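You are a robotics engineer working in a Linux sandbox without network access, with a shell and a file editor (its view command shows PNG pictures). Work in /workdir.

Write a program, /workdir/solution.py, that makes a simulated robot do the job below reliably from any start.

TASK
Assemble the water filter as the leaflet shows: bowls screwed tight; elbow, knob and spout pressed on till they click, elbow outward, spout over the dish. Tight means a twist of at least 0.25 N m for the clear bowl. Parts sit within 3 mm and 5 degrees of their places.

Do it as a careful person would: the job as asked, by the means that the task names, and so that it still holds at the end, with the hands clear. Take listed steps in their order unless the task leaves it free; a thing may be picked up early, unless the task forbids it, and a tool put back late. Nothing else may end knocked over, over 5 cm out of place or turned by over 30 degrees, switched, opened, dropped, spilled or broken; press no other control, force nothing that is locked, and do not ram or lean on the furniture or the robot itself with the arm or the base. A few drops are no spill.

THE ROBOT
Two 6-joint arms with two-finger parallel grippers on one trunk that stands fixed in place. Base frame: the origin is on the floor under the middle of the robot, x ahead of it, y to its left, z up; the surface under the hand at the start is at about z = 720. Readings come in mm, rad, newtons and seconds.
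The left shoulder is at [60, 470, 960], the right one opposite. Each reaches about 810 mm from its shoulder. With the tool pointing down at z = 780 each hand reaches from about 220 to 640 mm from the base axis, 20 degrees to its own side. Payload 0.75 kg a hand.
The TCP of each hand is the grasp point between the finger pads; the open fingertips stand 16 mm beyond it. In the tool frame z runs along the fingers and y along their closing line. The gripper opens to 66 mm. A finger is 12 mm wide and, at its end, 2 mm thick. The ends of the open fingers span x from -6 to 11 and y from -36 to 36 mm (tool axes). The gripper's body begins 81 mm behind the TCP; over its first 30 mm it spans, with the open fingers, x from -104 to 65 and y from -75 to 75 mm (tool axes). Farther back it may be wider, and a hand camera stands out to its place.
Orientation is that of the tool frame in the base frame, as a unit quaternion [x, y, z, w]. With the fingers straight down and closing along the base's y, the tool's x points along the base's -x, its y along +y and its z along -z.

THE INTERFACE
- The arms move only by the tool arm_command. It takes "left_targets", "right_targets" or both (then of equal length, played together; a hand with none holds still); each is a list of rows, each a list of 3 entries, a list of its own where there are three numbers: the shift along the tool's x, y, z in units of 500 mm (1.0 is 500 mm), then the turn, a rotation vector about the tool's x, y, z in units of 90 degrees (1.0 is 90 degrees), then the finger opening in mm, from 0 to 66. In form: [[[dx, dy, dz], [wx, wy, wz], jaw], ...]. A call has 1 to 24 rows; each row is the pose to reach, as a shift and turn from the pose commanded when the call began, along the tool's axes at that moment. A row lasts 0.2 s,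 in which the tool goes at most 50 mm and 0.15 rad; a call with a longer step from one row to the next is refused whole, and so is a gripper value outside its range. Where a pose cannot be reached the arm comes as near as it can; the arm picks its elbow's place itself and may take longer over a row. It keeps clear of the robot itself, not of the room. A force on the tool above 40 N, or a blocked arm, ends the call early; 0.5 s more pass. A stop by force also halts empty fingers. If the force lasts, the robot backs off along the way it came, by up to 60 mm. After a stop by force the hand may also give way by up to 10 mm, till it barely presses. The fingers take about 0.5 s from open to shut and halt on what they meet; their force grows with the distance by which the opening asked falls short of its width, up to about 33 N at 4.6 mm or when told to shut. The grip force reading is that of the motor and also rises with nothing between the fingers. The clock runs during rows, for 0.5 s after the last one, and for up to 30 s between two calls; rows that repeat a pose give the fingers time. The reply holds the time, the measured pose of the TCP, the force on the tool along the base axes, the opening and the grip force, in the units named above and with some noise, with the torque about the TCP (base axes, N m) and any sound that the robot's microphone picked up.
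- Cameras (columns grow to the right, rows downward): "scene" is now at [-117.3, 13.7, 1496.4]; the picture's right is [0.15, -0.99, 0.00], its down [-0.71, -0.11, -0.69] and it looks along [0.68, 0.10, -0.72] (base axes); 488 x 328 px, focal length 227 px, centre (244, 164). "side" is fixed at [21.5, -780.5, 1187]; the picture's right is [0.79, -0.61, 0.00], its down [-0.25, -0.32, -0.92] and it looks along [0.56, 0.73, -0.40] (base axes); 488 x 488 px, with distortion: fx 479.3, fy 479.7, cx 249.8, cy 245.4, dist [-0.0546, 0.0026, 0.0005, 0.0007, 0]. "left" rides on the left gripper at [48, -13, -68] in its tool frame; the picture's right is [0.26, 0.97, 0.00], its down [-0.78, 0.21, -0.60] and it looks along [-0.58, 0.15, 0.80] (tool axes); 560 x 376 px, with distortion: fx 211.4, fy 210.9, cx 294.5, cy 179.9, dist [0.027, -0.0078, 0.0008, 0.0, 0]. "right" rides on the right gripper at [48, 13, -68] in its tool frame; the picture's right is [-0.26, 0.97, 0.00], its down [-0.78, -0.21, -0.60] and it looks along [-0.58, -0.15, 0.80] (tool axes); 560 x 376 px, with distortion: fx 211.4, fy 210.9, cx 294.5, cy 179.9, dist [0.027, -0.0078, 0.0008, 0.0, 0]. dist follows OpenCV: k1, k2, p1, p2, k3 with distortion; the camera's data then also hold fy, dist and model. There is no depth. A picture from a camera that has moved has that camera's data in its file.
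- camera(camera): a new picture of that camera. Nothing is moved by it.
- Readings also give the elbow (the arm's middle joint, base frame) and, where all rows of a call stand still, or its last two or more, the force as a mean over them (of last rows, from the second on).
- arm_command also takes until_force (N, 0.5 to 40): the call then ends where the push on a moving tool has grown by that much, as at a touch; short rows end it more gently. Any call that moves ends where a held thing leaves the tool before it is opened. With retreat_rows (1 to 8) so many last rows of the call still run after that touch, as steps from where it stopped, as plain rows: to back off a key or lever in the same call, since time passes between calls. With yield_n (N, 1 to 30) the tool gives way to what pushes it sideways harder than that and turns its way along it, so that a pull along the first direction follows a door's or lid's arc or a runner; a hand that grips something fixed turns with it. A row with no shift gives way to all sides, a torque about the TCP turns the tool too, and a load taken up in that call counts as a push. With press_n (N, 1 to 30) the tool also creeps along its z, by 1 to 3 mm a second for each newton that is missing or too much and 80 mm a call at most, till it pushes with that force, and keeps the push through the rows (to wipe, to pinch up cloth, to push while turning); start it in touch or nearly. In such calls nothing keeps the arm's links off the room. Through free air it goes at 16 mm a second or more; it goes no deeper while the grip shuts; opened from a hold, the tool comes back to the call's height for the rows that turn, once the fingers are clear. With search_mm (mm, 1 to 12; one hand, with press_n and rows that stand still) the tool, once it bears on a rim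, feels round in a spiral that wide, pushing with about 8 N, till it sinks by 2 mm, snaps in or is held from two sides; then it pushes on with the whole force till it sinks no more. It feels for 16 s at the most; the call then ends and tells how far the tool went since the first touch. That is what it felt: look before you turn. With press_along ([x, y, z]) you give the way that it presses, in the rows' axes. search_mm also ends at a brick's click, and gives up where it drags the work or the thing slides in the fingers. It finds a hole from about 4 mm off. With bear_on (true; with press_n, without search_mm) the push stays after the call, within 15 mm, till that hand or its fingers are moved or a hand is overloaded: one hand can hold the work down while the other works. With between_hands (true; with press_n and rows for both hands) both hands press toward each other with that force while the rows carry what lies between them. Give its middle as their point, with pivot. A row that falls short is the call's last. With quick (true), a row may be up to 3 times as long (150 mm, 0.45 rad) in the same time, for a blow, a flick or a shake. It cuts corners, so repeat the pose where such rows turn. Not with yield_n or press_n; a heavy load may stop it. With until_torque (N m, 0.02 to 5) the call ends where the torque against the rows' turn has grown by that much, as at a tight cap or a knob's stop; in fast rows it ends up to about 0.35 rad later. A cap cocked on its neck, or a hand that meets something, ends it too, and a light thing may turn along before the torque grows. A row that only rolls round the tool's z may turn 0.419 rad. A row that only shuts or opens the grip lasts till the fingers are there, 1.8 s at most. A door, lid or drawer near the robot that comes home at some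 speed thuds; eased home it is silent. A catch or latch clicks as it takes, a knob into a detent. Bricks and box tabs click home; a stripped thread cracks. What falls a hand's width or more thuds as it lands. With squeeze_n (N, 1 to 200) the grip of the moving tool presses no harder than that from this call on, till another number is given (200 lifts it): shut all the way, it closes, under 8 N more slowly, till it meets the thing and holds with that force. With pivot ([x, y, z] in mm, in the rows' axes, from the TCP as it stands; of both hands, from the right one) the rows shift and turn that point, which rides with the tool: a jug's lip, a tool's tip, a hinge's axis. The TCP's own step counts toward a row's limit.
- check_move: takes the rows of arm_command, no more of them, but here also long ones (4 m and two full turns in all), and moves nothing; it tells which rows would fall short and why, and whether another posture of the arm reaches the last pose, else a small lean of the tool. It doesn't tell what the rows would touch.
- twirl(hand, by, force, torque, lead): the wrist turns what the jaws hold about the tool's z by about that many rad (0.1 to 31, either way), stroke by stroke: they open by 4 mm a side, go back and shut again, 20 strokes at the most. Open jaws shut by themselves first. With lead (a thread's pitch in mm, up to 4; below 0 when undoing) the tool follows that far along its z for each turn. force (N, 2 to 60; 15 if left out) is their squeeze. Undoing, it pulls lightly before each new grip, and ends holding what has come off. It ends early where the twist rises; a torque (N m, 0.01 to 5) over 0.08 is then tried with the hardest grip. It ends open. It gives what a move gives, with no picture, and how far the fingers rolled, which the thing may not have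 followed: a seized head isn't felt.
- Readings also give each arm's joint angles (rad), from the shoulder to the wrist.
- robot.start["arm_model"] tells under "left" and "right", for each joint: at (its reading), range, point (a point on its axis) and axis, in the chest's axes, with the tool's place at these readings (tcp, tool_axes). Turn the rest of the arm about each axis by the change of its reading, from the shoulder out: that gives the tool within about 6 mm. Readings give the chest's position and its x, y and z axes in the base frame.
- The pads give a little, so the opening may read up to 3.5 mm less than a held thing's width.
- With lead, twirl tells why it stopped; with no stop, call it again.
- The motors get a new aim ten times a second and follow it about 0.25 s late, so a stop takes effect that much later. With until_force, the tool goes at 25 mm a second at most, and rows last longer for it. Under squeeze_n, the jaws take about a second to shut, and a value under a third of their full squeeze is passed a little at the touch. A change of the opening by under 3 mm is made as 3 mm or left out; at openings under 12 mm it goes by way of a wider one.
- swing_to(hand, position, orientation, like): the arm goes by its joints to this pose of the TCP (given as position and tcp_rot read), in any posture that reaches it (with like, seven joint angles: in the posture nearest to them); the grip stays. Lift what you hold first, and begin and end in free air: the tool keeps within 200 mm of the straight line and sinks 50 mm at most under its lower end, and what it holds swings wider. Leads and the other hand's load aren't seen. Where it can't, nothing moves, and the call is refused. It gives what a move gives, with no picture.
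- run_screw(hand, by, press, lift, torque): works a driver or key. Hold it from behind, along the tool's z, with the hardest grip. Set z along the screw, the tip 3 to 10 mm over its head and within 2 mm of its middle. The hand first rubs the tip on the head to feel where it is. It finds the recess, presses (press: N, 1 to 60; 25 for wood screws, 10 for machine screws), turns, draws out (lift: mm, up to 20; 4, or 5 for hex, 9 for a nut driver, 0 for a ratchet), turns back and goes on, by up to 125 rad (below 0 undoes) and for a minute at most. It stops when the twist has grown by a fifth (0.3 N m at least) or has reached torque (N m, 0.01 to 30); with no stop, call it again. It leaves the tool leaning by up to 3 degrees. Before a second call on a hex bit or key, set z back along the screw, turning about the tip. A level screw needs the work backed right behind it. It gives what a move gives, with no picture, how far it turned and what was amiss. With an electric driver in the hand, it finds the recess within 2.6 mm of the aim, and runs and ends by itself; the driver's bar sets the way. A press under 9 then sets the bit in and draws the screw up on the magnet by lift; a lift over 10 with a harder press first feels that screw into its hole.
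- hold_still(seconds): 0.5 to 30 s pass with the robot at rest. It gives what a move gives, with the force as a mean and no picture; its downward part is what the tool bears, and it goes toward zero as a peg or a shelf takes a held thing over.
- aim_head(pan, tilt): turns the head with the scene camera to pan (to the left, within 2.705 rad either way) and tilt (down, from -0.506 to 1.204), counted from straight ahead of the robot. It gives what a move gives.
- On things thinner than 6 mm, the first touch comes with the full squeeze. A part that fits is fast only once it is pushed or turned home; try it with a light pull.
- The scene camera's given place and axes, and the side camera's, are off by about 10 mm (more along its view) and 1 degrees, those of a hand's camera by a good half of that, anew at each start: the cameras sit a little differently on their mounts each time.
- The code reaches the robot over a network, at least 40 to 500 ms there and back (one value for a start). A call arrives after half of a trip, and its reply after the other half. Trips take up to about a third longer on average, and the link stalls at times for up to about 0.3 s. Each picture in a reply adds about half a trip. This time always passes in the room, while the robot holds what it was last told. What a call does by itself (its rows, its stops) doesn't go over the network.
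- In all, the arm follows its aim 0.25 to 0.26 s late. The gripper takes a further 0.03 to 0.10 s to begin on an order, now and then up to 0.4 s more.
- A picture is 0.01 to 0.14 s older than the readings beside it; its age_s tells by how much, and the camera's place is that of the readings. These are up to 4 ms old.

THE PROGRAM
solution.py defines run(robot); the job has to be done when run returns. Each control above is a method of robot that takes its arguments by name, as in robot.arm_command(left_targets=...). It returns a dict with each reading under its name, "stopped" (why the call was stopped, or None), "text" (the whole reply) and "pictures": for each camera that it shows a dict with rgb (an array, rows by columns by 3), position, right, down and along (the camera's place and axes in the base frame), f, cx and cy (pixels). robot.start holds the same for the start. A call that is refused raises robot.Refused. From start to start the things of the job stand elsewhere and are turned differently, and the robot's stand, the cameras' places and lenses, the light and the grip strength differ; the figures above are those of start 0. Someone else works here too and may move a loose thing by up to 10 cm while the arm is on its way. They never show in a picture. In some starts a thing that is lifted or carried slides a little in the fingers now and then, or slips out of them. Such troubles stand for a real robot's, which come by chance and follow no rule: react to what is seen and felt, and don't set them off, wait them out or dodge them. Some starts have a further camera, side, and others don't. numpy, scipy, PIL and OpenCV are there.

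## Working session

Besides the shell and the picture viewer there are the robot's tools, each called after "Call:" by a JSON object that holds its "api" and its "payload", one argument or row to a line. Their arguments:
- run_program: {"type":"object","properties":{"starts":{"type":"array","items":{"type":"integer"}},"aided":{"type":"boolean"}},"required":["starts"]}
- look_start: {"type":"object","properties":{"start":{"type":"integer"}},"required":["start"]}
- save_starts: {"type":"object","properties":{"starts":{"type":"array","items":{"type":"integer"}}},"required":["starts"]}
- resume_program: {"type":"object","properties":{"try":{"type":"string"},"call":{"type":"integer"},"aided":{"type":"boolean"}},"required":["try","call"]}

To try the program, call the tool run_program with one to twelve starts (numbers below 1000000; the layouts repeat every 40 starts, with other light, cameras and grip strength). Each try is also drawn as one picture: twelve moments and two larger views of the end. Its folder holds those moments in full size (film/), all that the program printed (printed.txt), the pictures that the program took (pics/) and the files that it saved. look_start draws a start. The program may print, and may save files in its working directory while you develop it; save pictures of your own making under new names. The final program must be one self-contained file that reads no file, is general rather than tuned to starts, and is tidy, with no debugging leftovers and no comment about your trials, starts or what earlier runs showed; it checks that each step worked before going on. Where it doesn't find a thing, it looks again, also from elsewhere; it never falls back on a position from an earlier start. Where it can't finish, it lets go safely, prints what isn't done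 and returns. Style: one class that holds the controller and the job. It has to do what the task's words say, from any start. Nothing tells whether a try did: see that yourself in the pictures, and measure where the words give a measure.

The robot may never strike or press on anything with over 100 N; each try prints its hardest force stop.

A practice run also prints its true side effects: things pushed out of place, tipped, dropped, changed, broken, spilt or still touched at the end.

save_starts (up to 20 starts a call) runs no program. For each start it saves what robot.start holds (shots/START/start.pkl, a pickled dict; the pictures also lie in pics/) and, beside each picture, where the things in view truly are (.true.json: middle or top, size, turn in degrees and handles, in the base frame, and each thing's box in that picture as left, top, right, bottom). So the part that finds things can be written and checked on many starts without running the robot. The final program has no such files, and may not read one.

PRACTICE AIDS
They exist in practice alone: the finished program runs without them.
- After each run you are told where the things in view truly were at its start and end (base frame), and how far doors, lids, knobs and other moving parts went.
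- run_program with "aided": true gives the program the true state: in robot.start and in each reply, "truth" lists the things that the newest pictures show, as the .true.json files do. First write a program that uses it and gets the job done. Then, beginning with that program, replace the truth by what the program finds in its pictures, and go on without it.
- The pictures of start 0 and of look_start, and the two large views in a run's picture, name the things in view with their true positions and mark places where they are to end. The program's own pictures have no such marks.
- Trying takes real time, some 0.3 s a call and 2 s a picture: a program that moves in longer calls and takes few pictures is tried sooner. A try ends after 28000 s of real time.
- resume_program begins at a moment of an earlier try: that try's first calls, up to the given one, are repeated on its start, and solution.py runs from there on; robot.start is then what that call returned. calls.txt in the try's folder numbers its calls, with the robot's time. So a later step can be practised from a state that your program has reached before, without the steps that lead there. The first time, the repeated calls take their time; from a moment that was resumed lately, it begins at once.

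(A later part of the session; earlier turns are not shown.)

```bash
cd /workdir && cat dev/src/c_models.py dev/src/d_robot.py
```

```text
# ---------------------------------------------------------------- the things

NECKS = (133.7, 46.5, -40.7)
DECK, NECK_TOP, TRAY, PEG_TOP = 27.5, 42.7, 9.7, 41.4
INLET, TAP, OUTLET, SEAT = (0.2, 198.8), (-27.9, -113.9), (24.25, -114), (0, -185)
UPRIGHT = np.eye(4)
AROUND = np.radians(np.arange(0, 360, 15))
STAND_OFF, LIFT = 55.0, 40.0


def bulk(rounds=(), boxes=()):
    """The room that a thing takes: cylinders (foot, axis, length, radius, bore) and boxes (corners)."""
    rounds = [(np.array(foot, float), unit(axis), *sizes) for foot, axis, *sizes in rounds]
    balls, turn = [], np.linspace(0, 2 * np.pi, 10, endpoint=False)
    for foot, axis, length, radius, _ in rounds:
        if length > 2 * radius or radius < 6:
            heights = np.linspace(min(radius, length / 2), max(length - radius, length / 2), int(length / max(radius, 8)) + 1)
            balls += [np.r_[foot + height * axis, radius] for height in heights]
        if radius >= 6:
            rim = carry(frame(foot, axis, axis[[1, 2, 0]]), radius * np.c_[np.cos(turn), np.sin(turn), 0 * turn])
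            balls += list(np.c_[np.r_[rim, rim + length * axis], np.zeros(20)])
    balls += [np.r_[corner, 0] for low, high in boxes for corner in zip(*mesh(*zip(low, high)))]
    return NS(rounds=rounds, boxes=np.reshape(boxes, (-1, 2, 3)), balls=np.array(balls))


def distance(room, points):
    """How far points, given in a thing's frame, are outside of it."""
    beyond = []
    for foot, axis, length, radius, bore in room.rounds:
        height = (points - foot) @ axis
        out = norm(points - foot - height[..., None] * axis)
        beyond.append(np.stack([np.maximum(out - radius, bore - out) if bore else out - radius, np.maximum(-height, height - length)], -1))
    beyond += [np.maximum(low - points, points - high) for low, high in room.boxes]
    return np.min([norm(np.maximum(b, 0)) + np.minimum(b.max(-1), 0) for b in beyond], 0)


def hand_balls(side, width):
    """Balls that cover the hand at this opening, as x, y, z and radius in the tool's frame."""
    balls = [(x, y * (width / 2 + out), 16 - depth, 0.03 * depth)
             for depth in (0, 6, 13, 22, 33, 46, 62) for y in (1, -1) for x in (8 + 0.25 * depth, -3 - 0.36 * depth)
             for out in (0.1 * depth, 2.3 + min(0.435 * depth, 25))]
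    balls += [(x, y, -84, 23) for x in (-14, 8) for y in (-58, -29, 0, 29, 58)]
    balls += [(44, -10 * side, -75, 25), (-96, 0, -111, 28), (-58, 0, -116, 26), (0, 0, -125, 34), (0, 0, -165, 34), (0, 0, -205, 42)]
    return np.array(balls)


def opening_for(width):
    return min(1.2 * width + 10, 66.0)


def grips(point, width, tilts, headings=(0,), pad=8.0, penalty=0.0):
    """Ways to hold a thing, with a point of it between the pads, pad mm beyond the TCP."""
    heading, tilt = np.radians(mesh(headings, tilts))
    return [(T, width, penalty) for T in pointing(np.array(point, float), heading, tilt) @ shift([-2.5, 0, -pad])]


def kind(form, room, holds, rests, rise, symmetric=True, squeeze=200, drop=0.0):
    """A kind of part. Its origin is where it meets its seat, and z points up from there."""
    poses, widths, penalties = map(np.array, zip(*holds))
    return NS(form=form, room=room, holds=poses, widths=widths, penalties=penalties, rests=rests, rise=rise,
              symmetric=symmetric, squeeze=squeeze, drop=drop)


def lying(height, droop=0.0, roll=0.0):
    return shift(height * Z) @ spin(1, np.radians(90 + droop)) @ spin(2, np.radians(roll))


def ring_kind():
    turn = np.linspace(0, 2 * np.pi, 49)
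    form = shape(tubes=[(np.c_[27 * np.cos(turn), 27 * np.sin(turn), 0 * turn + 2], 1.8, 'red')])
    return kind(form, bulk([((0, 0, 0), Z, 4, 29, 25)]), grips((0, 27, 2), 4, range(-60, 61, 10), (0, 180), pad=12), [UPRIGHT], 12, drop=19)


def candle_kind(colour):
    form = shape([((0, 0, 0), Z, 4.5, 20.4, 0, 0.7, 'grey', 'f'), ((0, 0, 4.5), Z, 85.5, 19.8, 0, 0, colour, 's'),
                  ((0, 0, 90), Z, 4.5, 20.4, 6.4, 0.7, 'grey grey black', 'tTf')])
    holds = grips((0, 0, 78), 40, range(-90, 91, 10)) + grips((0, 0, 58), 40, range(-90, 91, 15), penalty=0.3)
    return kind(form, bulk([((0, 0, 0), Z, 95, 20.5, 0)]), holds, [UPRIGHT, lying(20.5)], 38)


def bowl_kind():
    form = shape([((0, 0, 0), Z, 16, 29, 24.6, 0.7, 'blue', 'sftFT'), ((0, 0, 16), Z, 83, 26, 25.99, 5, 'glass', 'st')])
    holds = grips((0, 0, 80), 52, range(-100, 101, 10)) + grips((0, 0, 55), 52, range(-105, 106, 15), penalty=0.3)
    return kind(form, bulk([((0, 0, 0), Z, 16, 29, 0), ((0, 0, 16), Z, 83, 26, 0)]), holds, [UPRIGHT, lying(29.5, 2)], 104)


def elbow_kind():
    form = shape([((0, 0, 0), Z, 31, 9.6, 5, 0.7, 'blue', 'sf'), ((0, 0, 24), Z, 10, 9.6, 0, 3, 'blue', 't'),
                  ((0, 0, 24.8), X, 21.2, 6.1, 0, 0, 'blue', 's'), ((21.2, 0, 24.8), X, 5.1, 7.3, 0, 0.7, 'blue', 'sft')], step=1.5)
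    holds = (grips((0, 0, 23), 19, range(-70, 71, 10), (0, 180))
             + grips((8.3, 0, 24.8), 36, range(-70, 71, 10), (90, -90), pad=10, penalty=1.0))
    return kind(form, bulk([((0, 0, 0), Z, 34, 9.6, 0), ((0, 0, 24.8), X, 26.3, 7.3, 0)]), holds,
                [UPRIGHT, lying(9.6, 2, 85), lying(9.6, 2, -85)], 25, symmetric=False)


def knob_kind():
    form = shape([((0, 0, 0), Z, 21, 14, 0, 1.5, 'green', 'sft')], step=2)
    return kind(form, bulk([((0, 0, 0), Z, 21, 14, 0)]), grips((0, 0, 13), 28, range(-70, 71, 10)), [UPRIGHT], 25)


def dish_kind():
    form = shape([((0, 0, 0), Z, 23.6, 28, 24.3, 0.7, 'slate slate black', 'sftT')])
    return kind(form, bulk([((0, 0, 0), Z, 24, 28, 0)]), grips((0, 0, 16), 56, range(-60, 61, 10), pad=10), [UPRIGHT], 20)


def grid_kind():
    form = shape([((0, 0, 5), Z, 9, 28, 0, 0.7, 'chrome table', 't'), ((0, 0, 13.9), Z, 0.1, 28, 0, 0, 'table chrome', 't')])
    return kind(form, bulk([((0, 0, 0), Z, 14, 28, 0)]), grips((0, 0, 10), 56, range(-60, 61, 10), pad=12), [UPRIGHT], 20)


def spout_kind():
    x, z = np.array([(0, 30), (0, 130), (9, 143.5), (20, 151), (55, 152), (71, 145.5), (75, 132), (75.5, 112)]).T
    tube = np.c_[x, 0 * x, z]
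    form = shape([((0, 0, 0), Z, 31, 9.8, 0, 0.7, 'chrome', 'sft')], tubes=[(tube, 4.1, 'chrome')])
    room = bulk([((0, 0, 0), Z, 31, 10.5, 0)] + [(a, b - a, norm(b - a), 4.5, 0) for a, b in zip(tube, tube[1:])])
    tilts = [sign * tilt for sign in (1, -1) for tilt in (35, 50, 65, 80, 95)]
    holds = (grips((0, 0, 75), 9, tilts, range(0, 360, 30), pad=11) + grips((0, 0, 110), 9, tilts, range(0, 360, 30), pad=11, penalty=0.3)
             + grips((0, 0, 18), 20, tilts, range(0, 360, 30), pad=10, penalty=0.3))
    return kind(form, room, holds, [lying(10.5, 2.5, 90), lying(10.5, 2.5, -90)], 25, symmetric=False)


def base_kind():
    necks = [((0, y, DECK), Z, NECK_TOP - DECK, 24.5, 21.05) for y in NECKS]
    spigots = [((0, y, DECK), Z, 22.1, 5.9, 0) for y in NECKS]
    pegs = [((*place, DECK), Z, PEG_TOP - DECK, radius, 0) for place, radius in ((INLET, 4.8), (TAP, 3.9), (OUTLET, 6.4))]
    seat = ((*SEAT, TRAY), Z, 6.3, 32, 28.8)
    block, tray = ((-49.9, -141.5, 0), (49.9, 223.5, DECK)), ((-37.8, -223.5, 0), (37.8, -138.5, TRAY))
    form = shape([(*r, 0, 'white white shade', 'T') for r in necks + [seat]] + [(*r, 0, 'shade white', 't') for r in spigots]
                 + [(*r, 0.7, colour, 'st') for r, colour in zip(pegs, ('blue', 'brass', 'shade'))],
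                 [(*block, 4.75, 'white'), (*tray, 1, 'white')])
    return NS(form=form, room=bulk(necks + spigots + pegs + [seat], [block, tray]))


KINDS = dict(ring=ring_kind(), sediment=candle_kind('shade'), carbon=candle_kind('black'), ceramic=candle_kind('orange'),
             bowl=bowl_kind(), elbow=elbow_kind(), knob=knob_kind(), dish=dish_kind(), grid=grid_kind(), spout=spout_kind())
BASE = base_kind()
BASE_PROBES = (('white', DECK, 1.0, np.c_[*mesh((-36, 36), np.linspace(-130, 210, 12))]),
               ('white', TRAY, 0.2, np.c_[*mesh((-20, 20), (-170, -205))]),
               ('table', DECK, 0.4, np.c_[*mesh((-90, 68), np.linspace(-130, 210, 8))]),
               ('table', DECK, 0.3, np.c_[*mesh((-30, 0, 30), (-250, 244))]))
RACK = bulk(boxes=[((-141, -112, 0), (-80, 167, 4)), ((-101, -105, 0), (-93, 160, 12)), ((-128, -105, 0), (-120, 160, 12))])
STAND = bulk([((-14, -78, 0), Z, 116, 12, 0), ((8, -5, 0), Z, 20, 7, 0), ((8, 54, 0), Z, 20, 5, 0)], [((-29, -90, 0), (29, 90, 5))])
LEAFLET = bulk(boxes=[((-5, -215, 0), (100, 215, 302))])
BENCH = bulk(boxes=[((-400, -700, 750), (158, 700, 835))])


class Trouble(Exception):
    """A step did not work out."""


class FilterAssembly:
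    """The controller of the two arms and the job that they do."""

    def __init__(self, robot):
        self.robot, self.reply = robot, robot.start
        self.arms = [self.new_arm(name, side) for name, side in SIDES.items()]
        self.tables, self.sightings, self.base, self.things, self.fixtures = {}, [], None, [], []
        self.random = np.random.default_rng(0)

    @staticmethod
    def new_arm(name, side):
        lag = np.c_[[0, 0, -7e-3, 0, -3e-3, 0], [0, -3e-3, 0, 0, 0, 0], DEAD_BAND]
        return NS(name=name, side=side, root=np.array([60, 470 * side, 960.0]), errors=np.zeros(15),
                  mount=frame(np.array([48, -13 * side, -68.0]), [-0.577, 0.153 * side, 0.802], [0.256 * side, 0.967, 0]),
                  home=np.array([0.15 * side, -0.25, 1.95, 0, 1.35, 0]), aim=None, adrift=True, trend=np.zeros(6),
                  lag=lag, lag_info=np.tile(np.diag([0.5, 2, 3.0]), (6, 1, 1)), jaw=66.0, load=None)

    # ------------------------------------------------------------ where the arms are

    def reading(self, arm, name):
        return np.array(self.reply[f'{arm.name}_{name}'], float)

    def joints(self, arm):
        s = -arm.side
        return self.reading(arm, 'joint angles')[[0, 1, 3, 4, 5, 6]] * [s, 1, 1, s, 1, s]

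    def tool(self, arm, q=None, errors=None):
        """Where the tool truly is at these joint readings, or now."""
        q, errors = self.joints(arm) if q is None else q, arm.errors if errors is None else errors
        return links(arm.root + errors[:3], q + errors[3:9])[-1] @ twist(errors[9:])

    def solve(self, arm, T):
        """The joint readings that truly give the tool poses T."""
        return joints_for(arm.root + arm.errors[:3], T @ inv(twist(arm.errors[9:]))) - arm.errors[3:9]

    # ------------------------------------------------------------ moving

    def lag_terms(self, q, trend):
        return np.concatenate([sag_terms(q), trend[..., None]], -1)

    def swing(self, arm, q):
        """Goes to q through free air and thereby learns the commanded pose anew."""
        arm.aim = q + dot(arm.lag, self.lag_terms(q, 0 * q))
        T = links(arm.root, arm.aim)[-1]
        self.reply = self.robot.swing_to(hand=arm.name, position=T[:3, 3].tolist(),
                                         orientation=Rotation.from_matrix(T[:3, :3]).as_quat().tolist())
        arm.trend, arm.adrift = np.clip((q - self.joints(arm)) / DEAD_BAND, -1, 1), False

    def send(self, arm, aims, **options):
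        """Commands these joint angles, one row each. Tells why the arm stopped, if it did."""
        for first in range(0, len(aims), 24):
            batch = aims[first:first + 24]
            steps = untwist(inv(links(arm.root, arm.aim)[-1]) @ links(arm.root, batch)[-1])
            rows = [[(step[:3] / 500).tolist(), (step[3:] / (np.pi / 2)).tolist(), float(arm.jaw)] for step in steps]
            self.reply = self.robot.arm_command(**{arm.name + '_targets': rows}, **options)
            arm.aim = batch[-1]
            if self.reply['stopped']:
                arm.aim, arm.adrift = self.joints(arm), True
                return self.reply['stopped']
        return None

    def follow(self, arm, path, pace=40.0, afresh=False, **options):
        """Follows a fine path of joint readings, easing in and out and making up for sag and friction.

        Afresh, the aims come from the model of the lag alone; else they go on from the last aim.
        """
        path = np.r_[[self.joints(arm)], path]
        T = links(arm.root, path)[-1]
        steps = untwist(inv(T[:-1]) @ T[1:])
        effort = np.max([norm(steps[:, :3]) / pace, norm(steps[:, 3:]) / 0.11, np.abs(np.diff(path, axis=0)).max(1) / 0.13], 0)
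        effort = np.r_[0, np.cumsum(effort + 1e-9)]
        count = int(effort[-1] + 3) if effort[-1] > 0.5 else 1
        speed = np.minimum(3, np.minimum(np.arange(count + 1), count + 1 - np.arange(count + 1)))
        rows = np.stack([np.interp(np.cumsum(speed) / speed.sum() * effort[-1], effort, q) for q in path.T], 1)
        trends = [arm.trend]
        for step in np.diff(rows, axis=0):
            trends.append(np.clip(trends[-1] + step / 0.001, -1, 1))
        terms, arm.trend = self.lag_terms(rows, np.array(trends)), trends[-1]
        aims = rows + dot(arm.lag, terms)
        fade = np.minimum(np.arange(count)[:, None] / 3, 1) if afresh else 0
        stopped = self.send(arm, aims[1:] + (arm.aim - aims[0]) * (1 - fade), **options)
        if afresh and count > 4 and not (stopped or arm.adrift):
            arm.lag_info += terms[-1][:, :, None] * terms[-1][:, None]
            gain = np.linalg.solve(arm.lag_info, terms[-1][..., None])[..., 0]
            arm.lag += gain * np.clip(rows[-1] - self.joints(arm), -0.01, 0.01)[:, None]
        return stopped

    def glide(self, arm, goal, pace=15.0, **options):
        """Moves the tool straight to a pose."""
        return self.follow(arm, self.line(arm, self.tool(arm), goal), pace, **options)

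    def settle(self, arm, goal, point, axis, tolerance=0.5):
        """Brings a point that rides with the tool onto its place at the goal, most exactly across the axis.

        The big joints stick and slip, so small errors are left to the wrist.
        """
        weights = np.r_[np.diag([3.0, 3, 0.5]) @ frame(np.zeros(3), axis, axis[[1, 2, 0]] + 0.1)[:3, :3].T @ np.eye(3, 6),
                        60 * np.eye(3, 6, 3)]

        def error(q):
            T = self.tool(arm, q)
            return np.concatenate([carry(goal, point) - carry(T, point), untwist(goal @ inv(T))[..., 3:]], -1)

        for attempt in range(8):
            q = self.joints(arm)
            miss, far = error(q), np.abs(self.solve(arm, goal) - q) > np.array([5, 5, 5, 0, 0, 0]) * 1e-3 * (1 + attempt / 4)
            if norm(cross(miss[:3], axis)) < tolerance and not far[:3].any() or norm(self.reading(arm, 'wrist_force')) > 18:
                break
            J = weights @ (miss - error(q + 1e-4 * np.eye(6))).T * 1e4 * far
            self.follow(arm, [q + np.linalg.solve(J.T @ J + 400 * np.eye(6), J.T @ weights @ miss)])
        miss = error(self.joints(arm))
        self.note('settled', attempt, miss * [1, 1, 1, 57, 57, 57])
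        return miss

    def line(self, arm, start, goal):
        """The joint readings along a straight way of the tool."""
        step = untwist(inv(start) @ goal)
        count = int(max(norm(step[:3]) / 6, norm(step[3:]) / 0.04)) + 1
        return self.solve(arm, start @ twist(np.linspace(0, 1, count + 1)[1:, None] * step))

    def set_jaw(self, arm, opening, rows=1, **options):
        arm.jaw = opening
        self.send(arm, np.tile(arm.aim, (rows, 1)), **options)

    # ------------------------------------------------------------ looking

    def look(self, camera):
        """A new view from a hand or, with None, from the head."""
        name = camera.name if camera else 'scene'
        picture = self.robot.camera(camera=name)['pictures'][name]
        if name not in self.tables:
            self.tables[name] = table_colour(picture['rgb'])
        view = make_view(picture, self.tables[name])
        if camera:
            view.arm, view.q, view.width = camera, self.joints(camera), self.reading(camera, 'width')
            view.pose = self.tool(camera) @ camera.mount
            mask_fingers(view, camera.mount, view.width)
        return view

    def calibrate_mount(self, arm):
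        """Finds the camera's true place on the hand from the outlines of the fingers."""
        views = []
        for opening in (20, 42, 66):
            self.set_jaw(arm, opening, 3)
            views.append(self.look(arm))
            views[-1].free[:], views[-1].pose = 1, np.eye(4)
        forms, known, results = [finger_shape(view.width) for view in views], belief((5, 5, 10), 0.7), []
        for depth in (0, -14, 14):
            error = np.r_[0, 0, depth, 0, 0, 0.0]
            for reach in (45, 40, 30, 20, 14, 10, 6, 4, 3, 2):
                T, info, pull, hits = inv(arm.mount @ twist(error)), known, -known @ error, []
                for view, form in zip(views, forms):
                    edges = find_edges(view, form, T, reach)
                    miss, J = misses(view, edges, T)
                    slope = J[:, :3] @ T[:3, :3].T
                    J = -np.c_[slope, cross(carry(T, edges.points), slope)]
                    weighted = J.T * edges.weight / ((1 + (2 * miss / reach) ** 2) * (0.7 + 0.15 * reach)) ** 2
                    info, pull = info + weighted @ J, pull + weighted @ miss
                    hits += list((edges.weight > 0) & (np.abs(miss) < 1))
                error += np.linalg.solve(info, pull)
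            results.append((np.mean(hits), error))
        share, error = max(results, key=lambda result: result[0])
        self.note('mount', arm.name, share, error * [1, 1, 1, 100, 100, 100])
        if share > 0.6:
            arm.mount = arm.mount @ twist(error)
        return share > 0.6

    def sight_base(self, view, result):
        """Adds a sighting of the base and refits the errors of both arms and the base's place to all."""
        spread = 3 * np.linalg.inv(result.info + belief(50, 10)) + np.linalg.inv(belief(0.5, 0.12))
        self.sightings.append((view.arm.side, view.q, inv(view.arm.mount @ inv(view.pose) @ result.pose),
                               np.linalg.cholesky(np.linalg.inv(spread)).T))
        sides, q, seen, weights = map(np.array, zip(*self.sightings))

        def residuals(x):
            base, out = shift([x[0], x[1], TABLE]) @ spin(2, x[2]), np.zeros((len(q), 6))
            for arm, errors in zip(self.arms, x[3:].reshape(2, -1)):
                own = sides == arm.side
                if own.any():
                    out[own] = untwist(seen[own] @ inv(self.tool(arm, q[own], errors)) @ base)
            return dot(weights, out[:, None])

        x = np.r_[self.base[:2, 3], untwist(self.base)[5], self.arms[0].errors, self.arms[1].errors]
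        known = np.diag(np.r_[0, 0, 0, ERROR_SPREAD ** -2, ERROR_SPREAD ** -2])
        for scale in (100, 5, 3):
            miss = residuals(x)
            J = np.stack([1e4 * (residuals(x + 1e-4 * e) - miss).ravel() for e in np.eye(len(x))], 1)
            weighted = J.T * np.repeat(1 / (1 + dot(miss, miss) / scale ** 2), 6)
            x = x - np.linalg.solve(weighted @ J + known, weighted @ miss.ravel() + known @ x)
        self.base = shift([x[0], x[1], TABLE]) @ spin(2, x[2])
        self.arms[0].errors, self.arms[1].errors = x[3:].reshape(2, -1)
        view.pose = self.tool(view.arm, view.q) @ view.arm.mount
        return norm(residuals(x))

    def find_base(self):
        view = self.look(None)
        score, yaw = match(lambda colour, height: chart([view], colour, height), BASE_PROBES, np.radians(np.arange(-30, 31, 3)))
        best = np.unravel_index(score.argmax(), score.shape)
        self.base = shift([*CHART[best], TABLE]) @ spin(2, yaw[best])
        self.note('base', score[best], self.base[:3, 3], yaw[best])

    def calibrate_arm(self, arm):
        """Looks at the base from many postures, to learn how the arm's readings err."""
        target = carry(self.base, np.c_[np.zeros(600), self.random.uniform(-90, 90, 600) + 40 * arm.side, np.full(600, DECK)])
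        heading, tilt, roll, away = self.random.uniform((-1.0, 0, -1.2, 150), (1.0, 0.7, 1.2, 240), (600, 4)).T
        heading += np.arctan2(*(target - arm.root).T[1::-1])
        T = pointing(target, heading, tilt, roll) @ shift(away[:, None] * -Z)
        q = self.solve(arm, T)
        safe = (T[:, 2, 3] > 900) & (carry(T, [[0, 0, 0], [-104, 0, -80], [0, 0, -200]])[..., 0].max(1) < self.base[0, 3] + 70)
        q = q[safe & ((q > LOW + 0.1) & (q < HIGH - 0.1)).all(1) & (np.abs(q[:, 5]) < 1.9)]
        tour = [q[np.argmin(norm(q - np.median(q, 0)))]]
        for _ in range(11):
            tour.append(q[np.argmax(norm((q[:, None] - tour) * [3, 2, 2, 1, 1.5, 0.7]).min(1))])
        good, tour = 0, tour[::-1]
        while tour and good < 10:
            goal = tour.pop(int(np.argmin(norm(tour - self.joints(arm)))) if good else -1)
            self.follow(arm, np.linspace(self.joints(arm), goal, 20), afresh=True)
            view = self.look(arm)
            if good < 3:
                starts = [self.base @ shift([x, y, 0]) for x, y in zip(*mesh((0, -30, 30) if not good else 0, (0, -24, 24, -48, 48)))]
                result = max((fit([view], BASE.form, T, belief(15, 4), (24, 16, 10, 6, 4)) for T in starts), key=lambda r: r.count)
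                result = fit([view], BASE.form, result.pose, belief(50, 10), (4, 3, 2))
            else:
                result = fit([view], BASE.form, self.base, belief(15, 4), (14, 8, 5, 3, 2))
            self.note('view', arm.name, result.share, result.count, untwist(inv(self.base) @ result.pose) * [1, 1, 1, 57, 57, 57], view=view, fits=[result])
            if result.share > 0.65 and result.count > 120:
                misfit = self.sight_base(view, result)
                good += 1
        self.note('errors', arm.name, arm.errors * np.repeat([1, 57, 57, 1, 57], 3), misfit, self.base[:3, 3])
        self.follow(arm, np.linspace(self.joints(arm), arm.home, 20), afresh=True)

    def calibrate(self):
        for arm in self.arms:
            self.swing(arm, arm.home)
        self.find_base()
        for arm in self.arms:
            self.calibrate_mount(arm)
            self.calibrate_arm(arm)

    def note(self, *words, **extra):
        pass
```

```bash
cd /workdir && cat dev/src/e_plan.py dev/src/f_handle.py dev/harness.py dev/build.py
```

```text
    # ------------------------------------------------------------ planning

    def obstacles(self, without=()):
        """The room and pose of all that stands about."""
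        things = [(thing.kind.room, thing.pose) for thing in self.things
                  if thing.pose is not None and not any(thing is other for other in without)]
        return [(BASE.room, self.base), (RACK, self.base), (BENCH, np.eye(4))] + self.fixtures + things

    @staticmethod
    def gaps(points, radii, obstacles):
        """The gap between each ball and the nearest obstacle, up to 30 mm."""
        gap = np.minimum(points[..., 2] - TABLE - radii, 30)
        radii, (x, y, z) = np.broadcast_to(radii, gap.shape), np.moveaxis(points, -1, 0).copy()
        reach = radii + 30
        for room, pose in obstacles:
            corners, pad = carry(pose, room.balls[:, :3]), room.balls[:, 3].max() + 2
            low, high = corners.min(0) - pad, corners.max(0) + pad
            near = (z - reach < high[2]) & (y + reach > low[1]) & (y - reach < high[1]) & (x + reach > low[0]) & (x - reach < high[0])
            if near.any():
                gap[near] = np.minimum(gap[near], distance(room, carry(inv(pose), points[near])) - radii[near])
        return gap

    def clearance(self, arm, q, balls, obstacles):
        """The least gap around the forearm and the balls that ride with the tool, for each posture."""
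        frames = links(arm.root + arm.errors[:3], q + arm.errors[3:9])
        points = np.concatenate([carry(frames[-1], balls[:, :3]), carry(frames[2], np.outer((-50, -110, -170), Z))], -2)
        return self.gaps(points, np.r_[balls[:, 3], 40, 40, 40], obstacles).min(-1)

    def swept_balls(self, arm):
        balls = hand_balls(arm.side, min(arm.jaw, 66) if arm.load is None else arm.load.width)
        if arm.load is None:
            return balls
        load = arm.load.thing.kind.room.balls
        return np.r_[balls, np.c_[carry(arm.load.pose, load[:, :3]), load[:, 3]]]

    @staticmethod
    def strain(q):
        """A cost that grows as a posture nears the arm's limits."""
        room = np.minimum(q - LOW, HIGH - q)
        cost = (np.maximum(1 - room / [0.3, 0.2, 0.45, 0.4, 0.35, 0.8], 0) ** 2).sum(-1)
        return np.where(room.min(-1) > 0, 2 * cost + 0.03 * (q[..., 3] ** 2 + q[..., 5] ** 2), np.inf)

    def route(self, arm, goal):
        """A fine path in joint space that keeps clear of everything, through random waypoints if need be."""
        ends, balls = np.array([self.joints(arm), goal]), self.swept_balls(arm)
        obstacles = self.obstacles([arm.load.thing] if arm.load else [])
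        spread = self.random.uniform([-0.2, -0.6, -0.35, -0.2, -0.35, -0.2], [0.2, 0, 0.35, 0.2, 0.35, 0.2], (60, 6))
        share = np.clip(self.random.uniform(-0.7, 1.7, (60, 1)), 0, 1)
        nodes = np.clip(ends[0] + share * (ends[1] - ends[0]) + spread * self.random.uniform(0.2, 1, (60, 1)), LOW, HIGH)
        nodes = np.r_[ends, [arm.home], nodes[self.clearance(arm, nodes, balls, obstacles) > 22]]
        at_ends, lever = self.clearance(arm, ends, balls, obstacles), [600, 600, 500, 200, 280, 110]
        lengths, checked = norm((nodes[:, None] - nodes) * lever) + 60, set()
        while True:
            total, before = dijkstra(lengths, indices=1, return_predecessors=True)
            if np.isinf(total[0]):
                raise Trouble('no free way for the arm')
            node, path = 0, []
            while node != 1:
                leg = node, before[node]
                path.append(np.linspace(*nodes[list(leg)], int(lengths[leg] / 12)))
                if leg not in checked:
                    allowed = np.minimum((at_ends - 1 + 0.1 * norm((path[-1][:, None] - ends) * lever)).min(1), 18)
                    if (self.clearance(arm, path[-1], balls, obstacles) < allowed).any():
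                        lengths[leg] = lengths[leg[::-1]] = 0
                        break
                    checked.add(leg)
                node = leg[1]
            else:
                return np.concatenate(path)

    def travel(self, arm, goal):
        """Goes to a posture through free air, the other arm out of the way."""
        for other in self.arms:
            if other is not arm and norm(self.joints(other) - other.home) > 0.15:
                self.follow(other, self.route(other, other.home), afresh=True)
                self.swing(other, other.home)
        if self.follow(arm, self.route(arm, goal), 30 if arm.load else 42, afresh=not arm.adrift):
            raise Trouble('the arm met something on its way')

    def handling_costs(self, arm, thing, pose, rise, turns, holds=None):
        """The cost and tool pose of each hold on a thing at this pose, at the best of the turns about its z."""
        kind, holds = thing.kind, np.arange(len(thing.kind.holds)) if holds is None else holds
        T = pose @ spin(2, np.asarray(turns, float)) @ kind.holds[holds, None]
        q = self.solve(arm, np.stack([T, T @ shift(-STAND_OFF / 2 * Z), T @ shift(-STAND_OFF * Z), shift(rise * Z) @ T]))
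        cost = self.strain(q).max(0) + np.where(np.abs(q - q[0]).max((0, -1)) > 1.0, np.inf, 0) + 0.6 * (1 + T[..., 2, 2])
        others = self.obstacles([thing])
        for width in np.unique(kind.widths[holds]):
            balls = hand_balls(arm.side, opening_for(width))
            for stage in range(4):
                live = np.isfinite(cost) & (kind.widths[holds, None] == width)
                if live.any():
                    gap = self.clearance(arm, q[stage][live], balls, others)
                    cost[live] += np.where(gap < 1.2, np.inf, (stage == 0) * 3 / np.maximum(gap, 1))
        best = np.arange(len(holds)), cost.argmin(1)
        return cost[best] + self.self_collisions(arm, kind)[holds], T[best]

    @staticmethod
    def self_collisions(arm, kind):
        """Infinite for the holds in which the open hand would touch the thing itself."""
        balls = np.array([hand_balls(arm.side, opening_for(width)) for width in kind.widths])
        gaps = [distance(kind.room, carry(kind.holds @ shift(-back * Z), balls[..., :3])) - balls[..., 3] for back in (0, 15, 30)]
        return np.where(np.min(gaps, (0, 2)) < 2, np.inf, 0)

    def free_sites(self, thing):
        """A few roomy places on the table, spread over where the hands reach best."""
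        x, y = mesh(np.arange(-165, 140, 15.0), np.arange(-420, 430, 15.0))
        places = carry(self.base, np.c_[x, y, 0 * x])
        room = self.gaps(places + 45 * Z, 40.0, [(r, shift(45 * Z) @ pose) for r, pose in self.obstacles([thing])] + self.obstacles([thing]))
        return places[room > 0]

    def plan(self, thing):
        """The next move of a thing toward its seat: the arm, the hold, and where it is taken and put."""
        kind, goal = thing.kind, self.base @ thing.seat
        turns = AROUND if kind.symmetric else [0]
        moves = []
        for arm in self.arms:
            take, take_at = self.handling_costs(arm, thing, thing.pose, LIFT, turns)
            put, put_at = self.handling_costs(arm, thing, shift(kind.drop * Z) @ goal, kind.rise, turns)
            hold = np.argmin(take + put + kind.penalties)
            moves.append(NS(cost=(take + put + kind.penalties)[hold], arm=arm, hold=hold, take=take_at[hold], put=put_at[hold], final=True))
        return min(moves, key=lambda move: move.cost)

    # ------------------------------------------------------------ taking and putting

    def screens(self, thing):
        """The shapes that may hide a thing, or the base, from a camera."""
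        near = [(other.kind.form, other.pose) for other in self.things
                if other is not thing and other.pose is not None and other.name != 'ring']
        return near + ([(BASE.form, self.base)] if thing else [])

    def refit(self, views, thing, guess, mm=10, degrees=10, reaches=(14, 8, 5, 3, 2)):
        """Fits a resting thing, which is free to slide and turn on the table and hardly else."""
        turn = np.kron(np.eye(2), guess[:3, :3])
        tilt = 6 if thing.name == 'spout' else 1.5
        return fit(views, thing.kind.form, guess, turn.T @ belief((mm, mm, tilt), (tilt, tilt, degrees)) @ turn, reaches, self.screens(thing))

    def take(self, thing, move):
        arm, kind = move.arm, thing.kind
        hold, width = inv(thing.pose) @ move.take, kind.widths[move.hold]
        arm.jaw = opening_for(width)
        self.travel(arm, self.solve(arm, move.take @ shift(-STAND_OFF * Z)))
        for back in (25, 0):
            view = self.look(arm)
            result = self.refit([view], thing, thing.pose, *((10, 10) if back else (3, 4, (6, 3, 2))))
            self.note('close', thing.name, result.share, result.count, untwist(inv(thing.pose) @ result.pose) * [1, 1, 1, 57, 57, 57], view=view, fits=[result])
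            if result.share < 0.4:
                raise Trouble(f'the {thing.name} is not where it was')
            thing.pose = result.pose
            self.glide(arm, thing.pose @ hold @ shift(-back * Z), 15 if back else 6)
        self.settle(arm, thing.pose @ hold, 8 * Z, self.tool(arm)[:3, 2], 0.8)
        self.set_jaw(arm, 0, squeeze_n=kind.squeeze)
        arm.load = NS(thing=thing, pose=inv(self.tool(arm)) @ thing.pose, width=width)
        self.note('gripped', self.reading(arm, 'width'), self.reading(arm, 'grasp_force'))
        self.glide(arm, shift(LIFT * Z) @ self.tool(arm))
        self.check_load(arm)

    def check_load(self, arm, mm=4, degrees=6):
        load, view = arm.load, self.look(arm)
        result = fit([view], load.thing.kind.form, self.tool(arm) @ load.pose, belief(mm, degrees), (14, 8, 5, 3, 2))
        self.note('held', load.thing.name, result.share, result.count, untwist(inv(self.tool(arm) @ load.pose) @ result.pose) * [1, 1, 1, 57, 57, 57],
                  self.reading(arm, 'width'), view=view, fits=[result])
        if result.share < 0.35:
            raise Trouble(f'the {load.thing.name} is not in the hand')
        load.thing.pose, load.pose = result.pose, inv(self.tool(arm)) @ result.pose
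        return view

    def check_base(self, view):
        result = fit([view], BASE.form, self.base, belief(2, 0.4), (8, 5, 3, 2), self.screens(None))
        self.note('base', result.share, result.count, untwist(inv(self.base) @ result.pose) * [1, 1, 1, 57, 57, 57], view=view, fits=[result])
        return result.pose

    def aligned(self, arm, seat):
        """The tool pose that has the load on this seat, turned as it is now if it is round."""
        if arm.load.thing.kind.symmetric:
            seat = frame(seat[:3, 3], seat[:3, 2], (self.tool(arm) @ arm.load.pose)[:3, 0])
        return seat @ inv(arm.load.pose)

    def hover(self, thing, move, height):
        """Brings the load to this height over its seat and returns the tool pose that would seat it."""
        arm = move.arm
        seat = frame((self.base @ thing.seat)[:3, 3], Z, (move.put @ arm.load.pose)[:3, 0] if thing.kind.symmetric else (self.base @ thing.seat)[:3, 0])
        self.travel(arm, self.solve(arm, shift((thing.kind.drop + thing.kind.rise) * Z) @ seat @ inv(arm.load.pose)))
        goal = self.aligned(arm, self.check_base(self.check_load(arm, 2, 3)) @ thing.seat)
        self.glide(arm, shift((thing.kind.drop + thing.kind.rise) * Z) @ goal)
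        self.glide(arm, shift(height * Z) @ goal)
        self.settle(arm, shift(height * Z) @ goal, arm.load.pose[:3, 3], Z)
        return goal

    def release(self, arm):
        load, arm.load = arm.load, None
        load.thing.pose = self.tool(arm) @ load.pose
        self.set_jaw(arm, opening_for(load.width))
        self.glide(arm, self.tool(arm) @ shift(-STAND_OFF * Z))
import pickle,time,os,sys,copy,traceback
from show import *
import job
class Counted:
    def __init__(s,robot,n=0): s.r=robot; s.n=n; s.start=robot.start; s.Refused=robot.Refused; s.truth=robot.start.get('truth'); s.log=[]; s.pic=None; s.wait=0
    def __getattr__(s,name):
        f=getattr(s.r,name)
        def call(**kw):
            t=time.time(); r=f(**kw); s.n+=1; s.wait+=time.time()-t
            if r.get('truth'): s.truth=r['truth']
            if name=='camera': s.pic=r['pictures'][kw['camera']]
            else:
                o={k:(len(v) if k.endswith('targets') else np.round(v,2).tolist() if isinstance(v,(list,float)) else v) for k,v in kw.items()}
                with open('calls_dev.txt','a') as g: g.write(f"#{s.n} {name} {o} :: {r['text']}\n".replace('\n',' | ')+'\n')
            return r
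        return call
def fmt(w):
    if isinstance(w,(float,np.floating)): return f'{w:.2f}'
    if isinstance(w,np.ndarray): return '['+' '.join(f'{x:.1f}' if abs(x)>=3 else f'{x:.2f}' for x in w.ravel())+']'
    return str(w)
class Dev(job.FilterAssembly):
    def __init__(s,robot,resume=None):
        super().__init__(Counted(robot)); s.t0=time.time()
        if resume:
            st=pickle.load(open(f'/workdir/runs/{resume[0]}/state{resume[1]}.pkl','rb')); s.__dict__.update(st); s.robot.n=resume[1]
    def note(s,*words,view=None,fits=(),loud=False):
        line=f'#{s.robot.n} '+' '.join(fmt(w) for w in words)
        with open('log.txt','a') as f: f.write(line+'\n')
        if loud: print(line)
        if view is not None:
            os.makedirs('ov',exist_ok=True); im=draw(view,fits,2)
            cv2.imwrite(f"ov/{s.robot.n:04d}_{words[0].split()[0]}.jpg",(im[::-1,::-1] if hasattr(view,'arm') else im)[...,::-1],[1,92])
    def follow(s,arm,path,*a,**k):
        q0,aim0,tr0=s.joints(arm),arm.aim.copy(),arm.trend.copy(); r=super().follow(arm,path,*a,**k)
        with open('servo.pkl','ab') as f: pickle.dump(dict(n=s.robot.n,arm=arm.name,q0=q0,goal=path[-1],q1=s.joints(arm),aim0=aim0,aim1=arm.aim,tr0=tr0,tr1=arm.trend,k=k,stop=r,adrift=arm.adrift,F=s.reading(arm,'wrist_force')),f)
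        return r
    def say(s,*w,**k): s.note(*w,loud=True,**k)
    def checkpoint(s,tag=''):
        pickle.dump({k:v for k,v in s.__dict__.items() if k not in('robot','t0') and not callable(v)},open(f'state{s.robot.n}.pkl','wb')); s.note('checkpoint',tag)
    def keep(s,view,tag=''):
        "save a view for offline work"
        d=NS(picture=s.robot.pic,table=s.tables[view.arm.name if hasattr(view,'arm') else 'scene'],pose=view.pose,tag=tag,n=s.robot.n,truth=s.robot.truth,base=s.base,
             **(dict(arm=view.arm.name,mount=view.arm.mount,q=view.q,width=view.width) if hasattr(view,'arm') else {}))
        with open('views.pkl','ab') as f: pickle.dump(d,f)
    def true(s,name):
        return [t for t in s.robot.start['truth'] if name in t['name']]
    def done(s): print(f'calls {s.robot.n} real {time.time()-s.t0:.0f}s cpu {time.process_time():.0f}s sim {s.reply["clock"]}')
def load_views(run):
    out=[]
    with open(f'/workdir/runs/{run}/views.pkl','rb') as f:
        while True:
            try: d=pickle.load(f)
            except EOFError: return out
            V=make_view(d.picture,d.table); V.__dict__.update({k:v for k,v in d.__dict__.items() if k!='picture'}); V.raw=d.picture['rgb']
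            if hasattr(d,'mount'): mask_fingers(V,d.mount,d.width)
            out.append(V)
NAMEMAP={'red seal ring':'ring','sediment candle':'sediment','carbon candle':'carbon','ceramic candle':'ceramic','drip dish':'dish','drip grid':'grid','clear bowl':'bowl','blue inlet elbow':'elbow','green knob':'knob','chrome spout':'spout'}
def true_world(J,truth,off=(0,0,0)):
    "things from truth; lying ones get candidate poses"
    J.things=[]; J.fixtures=[]
    for t in truth:
        c=np.array(t['centre'])+off
        if t['name']=='leaflet': J.fixtures.append((LEAFLET,shift([c[0],c[1],720])@spin(2,np.radians(t['yaw']+90))@shift([-96,0,0])@spin(1,np.radians(27))))
        if t['name'] not in NAMEMAP: continue
        n=NAMEMAP[t['name']]; mid=dict(elbow=(8.3,0,17),spout=(35,0,78)).get(n,(0,0,t['size'][2]/2))
        th=NS(name=n,kind=KINDS[n],true=t,pose=shift(c-mid),options=None,seat=None,done=False)
        if t['tilt']>20:
            th.options=[shift(c)@spin(2,y)@spin(1,np.radians(t['tilt']))@spin(2,r)@shift(-np.array(mid)) for y in np.radians(t['yaw']+np.arange(0,360,90 if n=='bowl' else 30)) for r in((0,) if n=='bowl' else (np.pi/2,-np.pi/2))]; th.pose=th.options[0]
        J.things.append(th)
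def seats(J):
    by=lambda n:sorted([t for t in J.things if t.name==n],key=lambda t:-t.pose[1,3])
    for y,r,c,b in zip(NECKS,by('ring'),('sediment','carbon','ceramic'),by('bowl')):
        r.seat=shift([0,y,DECK]); by(c)[0].seat=shift([0,y,DECK]); b.seat=shift([0,y,DECK+4])
    by('elbow')[0].seat=shift([*INLET,DECK])@spin(2,np.pi/2); by('knob')[0].seat=shift([*TAP,DECK]); by('dish')[0].seat=shift([*SEAT,TRAY]); by('grid')[0].seat=shift([*SEAT,TRAY+19])
    by('spout')[0].seat=shift([*OUTLET,DECK])@spin(2,np.arctan2(SEAT[1]-OUTLET[1],SEAT[0]-OUTLET[0])); return by
def cheat(J):
    "initial world from truth, lying things resolved by edge fits in two views"
    tr=J.robot.start['truth']; true_world(J,tr,np.r_[J.base[:2,3]-J.true('base')[0]['centre'][:2],0]); J.fixtures.append((STAND,J.base@shift([95,-326,0])))
    for a in J.arms:
        V=[]
        for T in(pointing([400,330*a.side,960],-0.2*a.side,0.0),pointing([500,330*a.side,930],-0.4*a.side,0.1),pointing([430,160*a.side,940],-0.5*a.side,0.1)):
            J.travel(a,J.solve(a,T)); V.append(J.look(a)); J.keep(V[-1],'survey')
        for th in J.things:
            if th.options and (th.name=='bowl')==(a.side>0):
                F=max((J.refit(V,th,T,reaches=(10,6,3,2)) for T in th.options),key=lambda F:F.count); th.pose=F.pose; J.note('found',th.name,F.share,F.count,F.pose[:3,3],F.pose[:3,2],th.true['yaw'])
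    seats(J)
def named(J,n): return sorted([t for t in J.things if t.name==n],key=lambda t:-(t.seat[1,3]))
def state(J,a,tag=''):
    r=J.reply; J.say(tag,'stop',r['stopped'],'tcp',J.tool(a)[:3,3],*(['load',untwist(inv(J.base@a.load.thing.seat)@J.tool(a)@a.load.pose)*[1,1,1,57,57,57]] if a.load else []),'F',J.reading(a,'wrist_force'),'M',J.reading(a,'moment'),'w',J.reading(a,'width'),J.reading(a,'grasp_force'),
        ' | '.join(l for l in r['text'].split('\n') if not l.startswith(('left_','right_','chest','head','clock'))))
def where(J,a,n):
    J.look(a); b=np.array(J.true('base')[0]['centre'])
    for t in J.robot.truth:
        if n in t['name'] or 'base' in t['name']: J.say('  truth',t['name'],np.array(t['centre'])-b+[0,0,26],t['yaw'],t['tilt'],t['foot_top_z'])
def resume(robot,run,n):
    J=Dev(robot,(run,n))
    for t in J.things: t.kind=KINDS[t.name]
    for a in J.arms:
        if a.load: a.load.thing.kind=KINDS[a.load.thing.name]
    return J
def state(J,a,tag=''):
    r=J.reply; J.say(tag,'tcp',J.tool(a)[:3,3]-J.base[:3,3],*(['load',untwist(inv(J.base@a.load.thing.seat)@J.tool(a)@a.load.pose)*[1,1,1,57,57,57]] if a.load else []),'F',J.reading(a,'wrist_force'),'M',J.reading(a,'moment'),'w',J.reading(a,'width'),J.reading(a,'grasp_force'),
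        ' | '.join(l for l in r['text'].split('\n') if not l.startswith(('left','right','chest','head','clock','stops so'))))
import glob,sys
def text(): return ''.join(open(f).read() for f in sorted(glob.glob('/workdir/dev/src/*.py')))
if __name__=='__main__':
    open('/workdir/dev/job.py','w').write(text()); compile(text(),'job.py','exec'); print(text().count('\n'),'lines')
```

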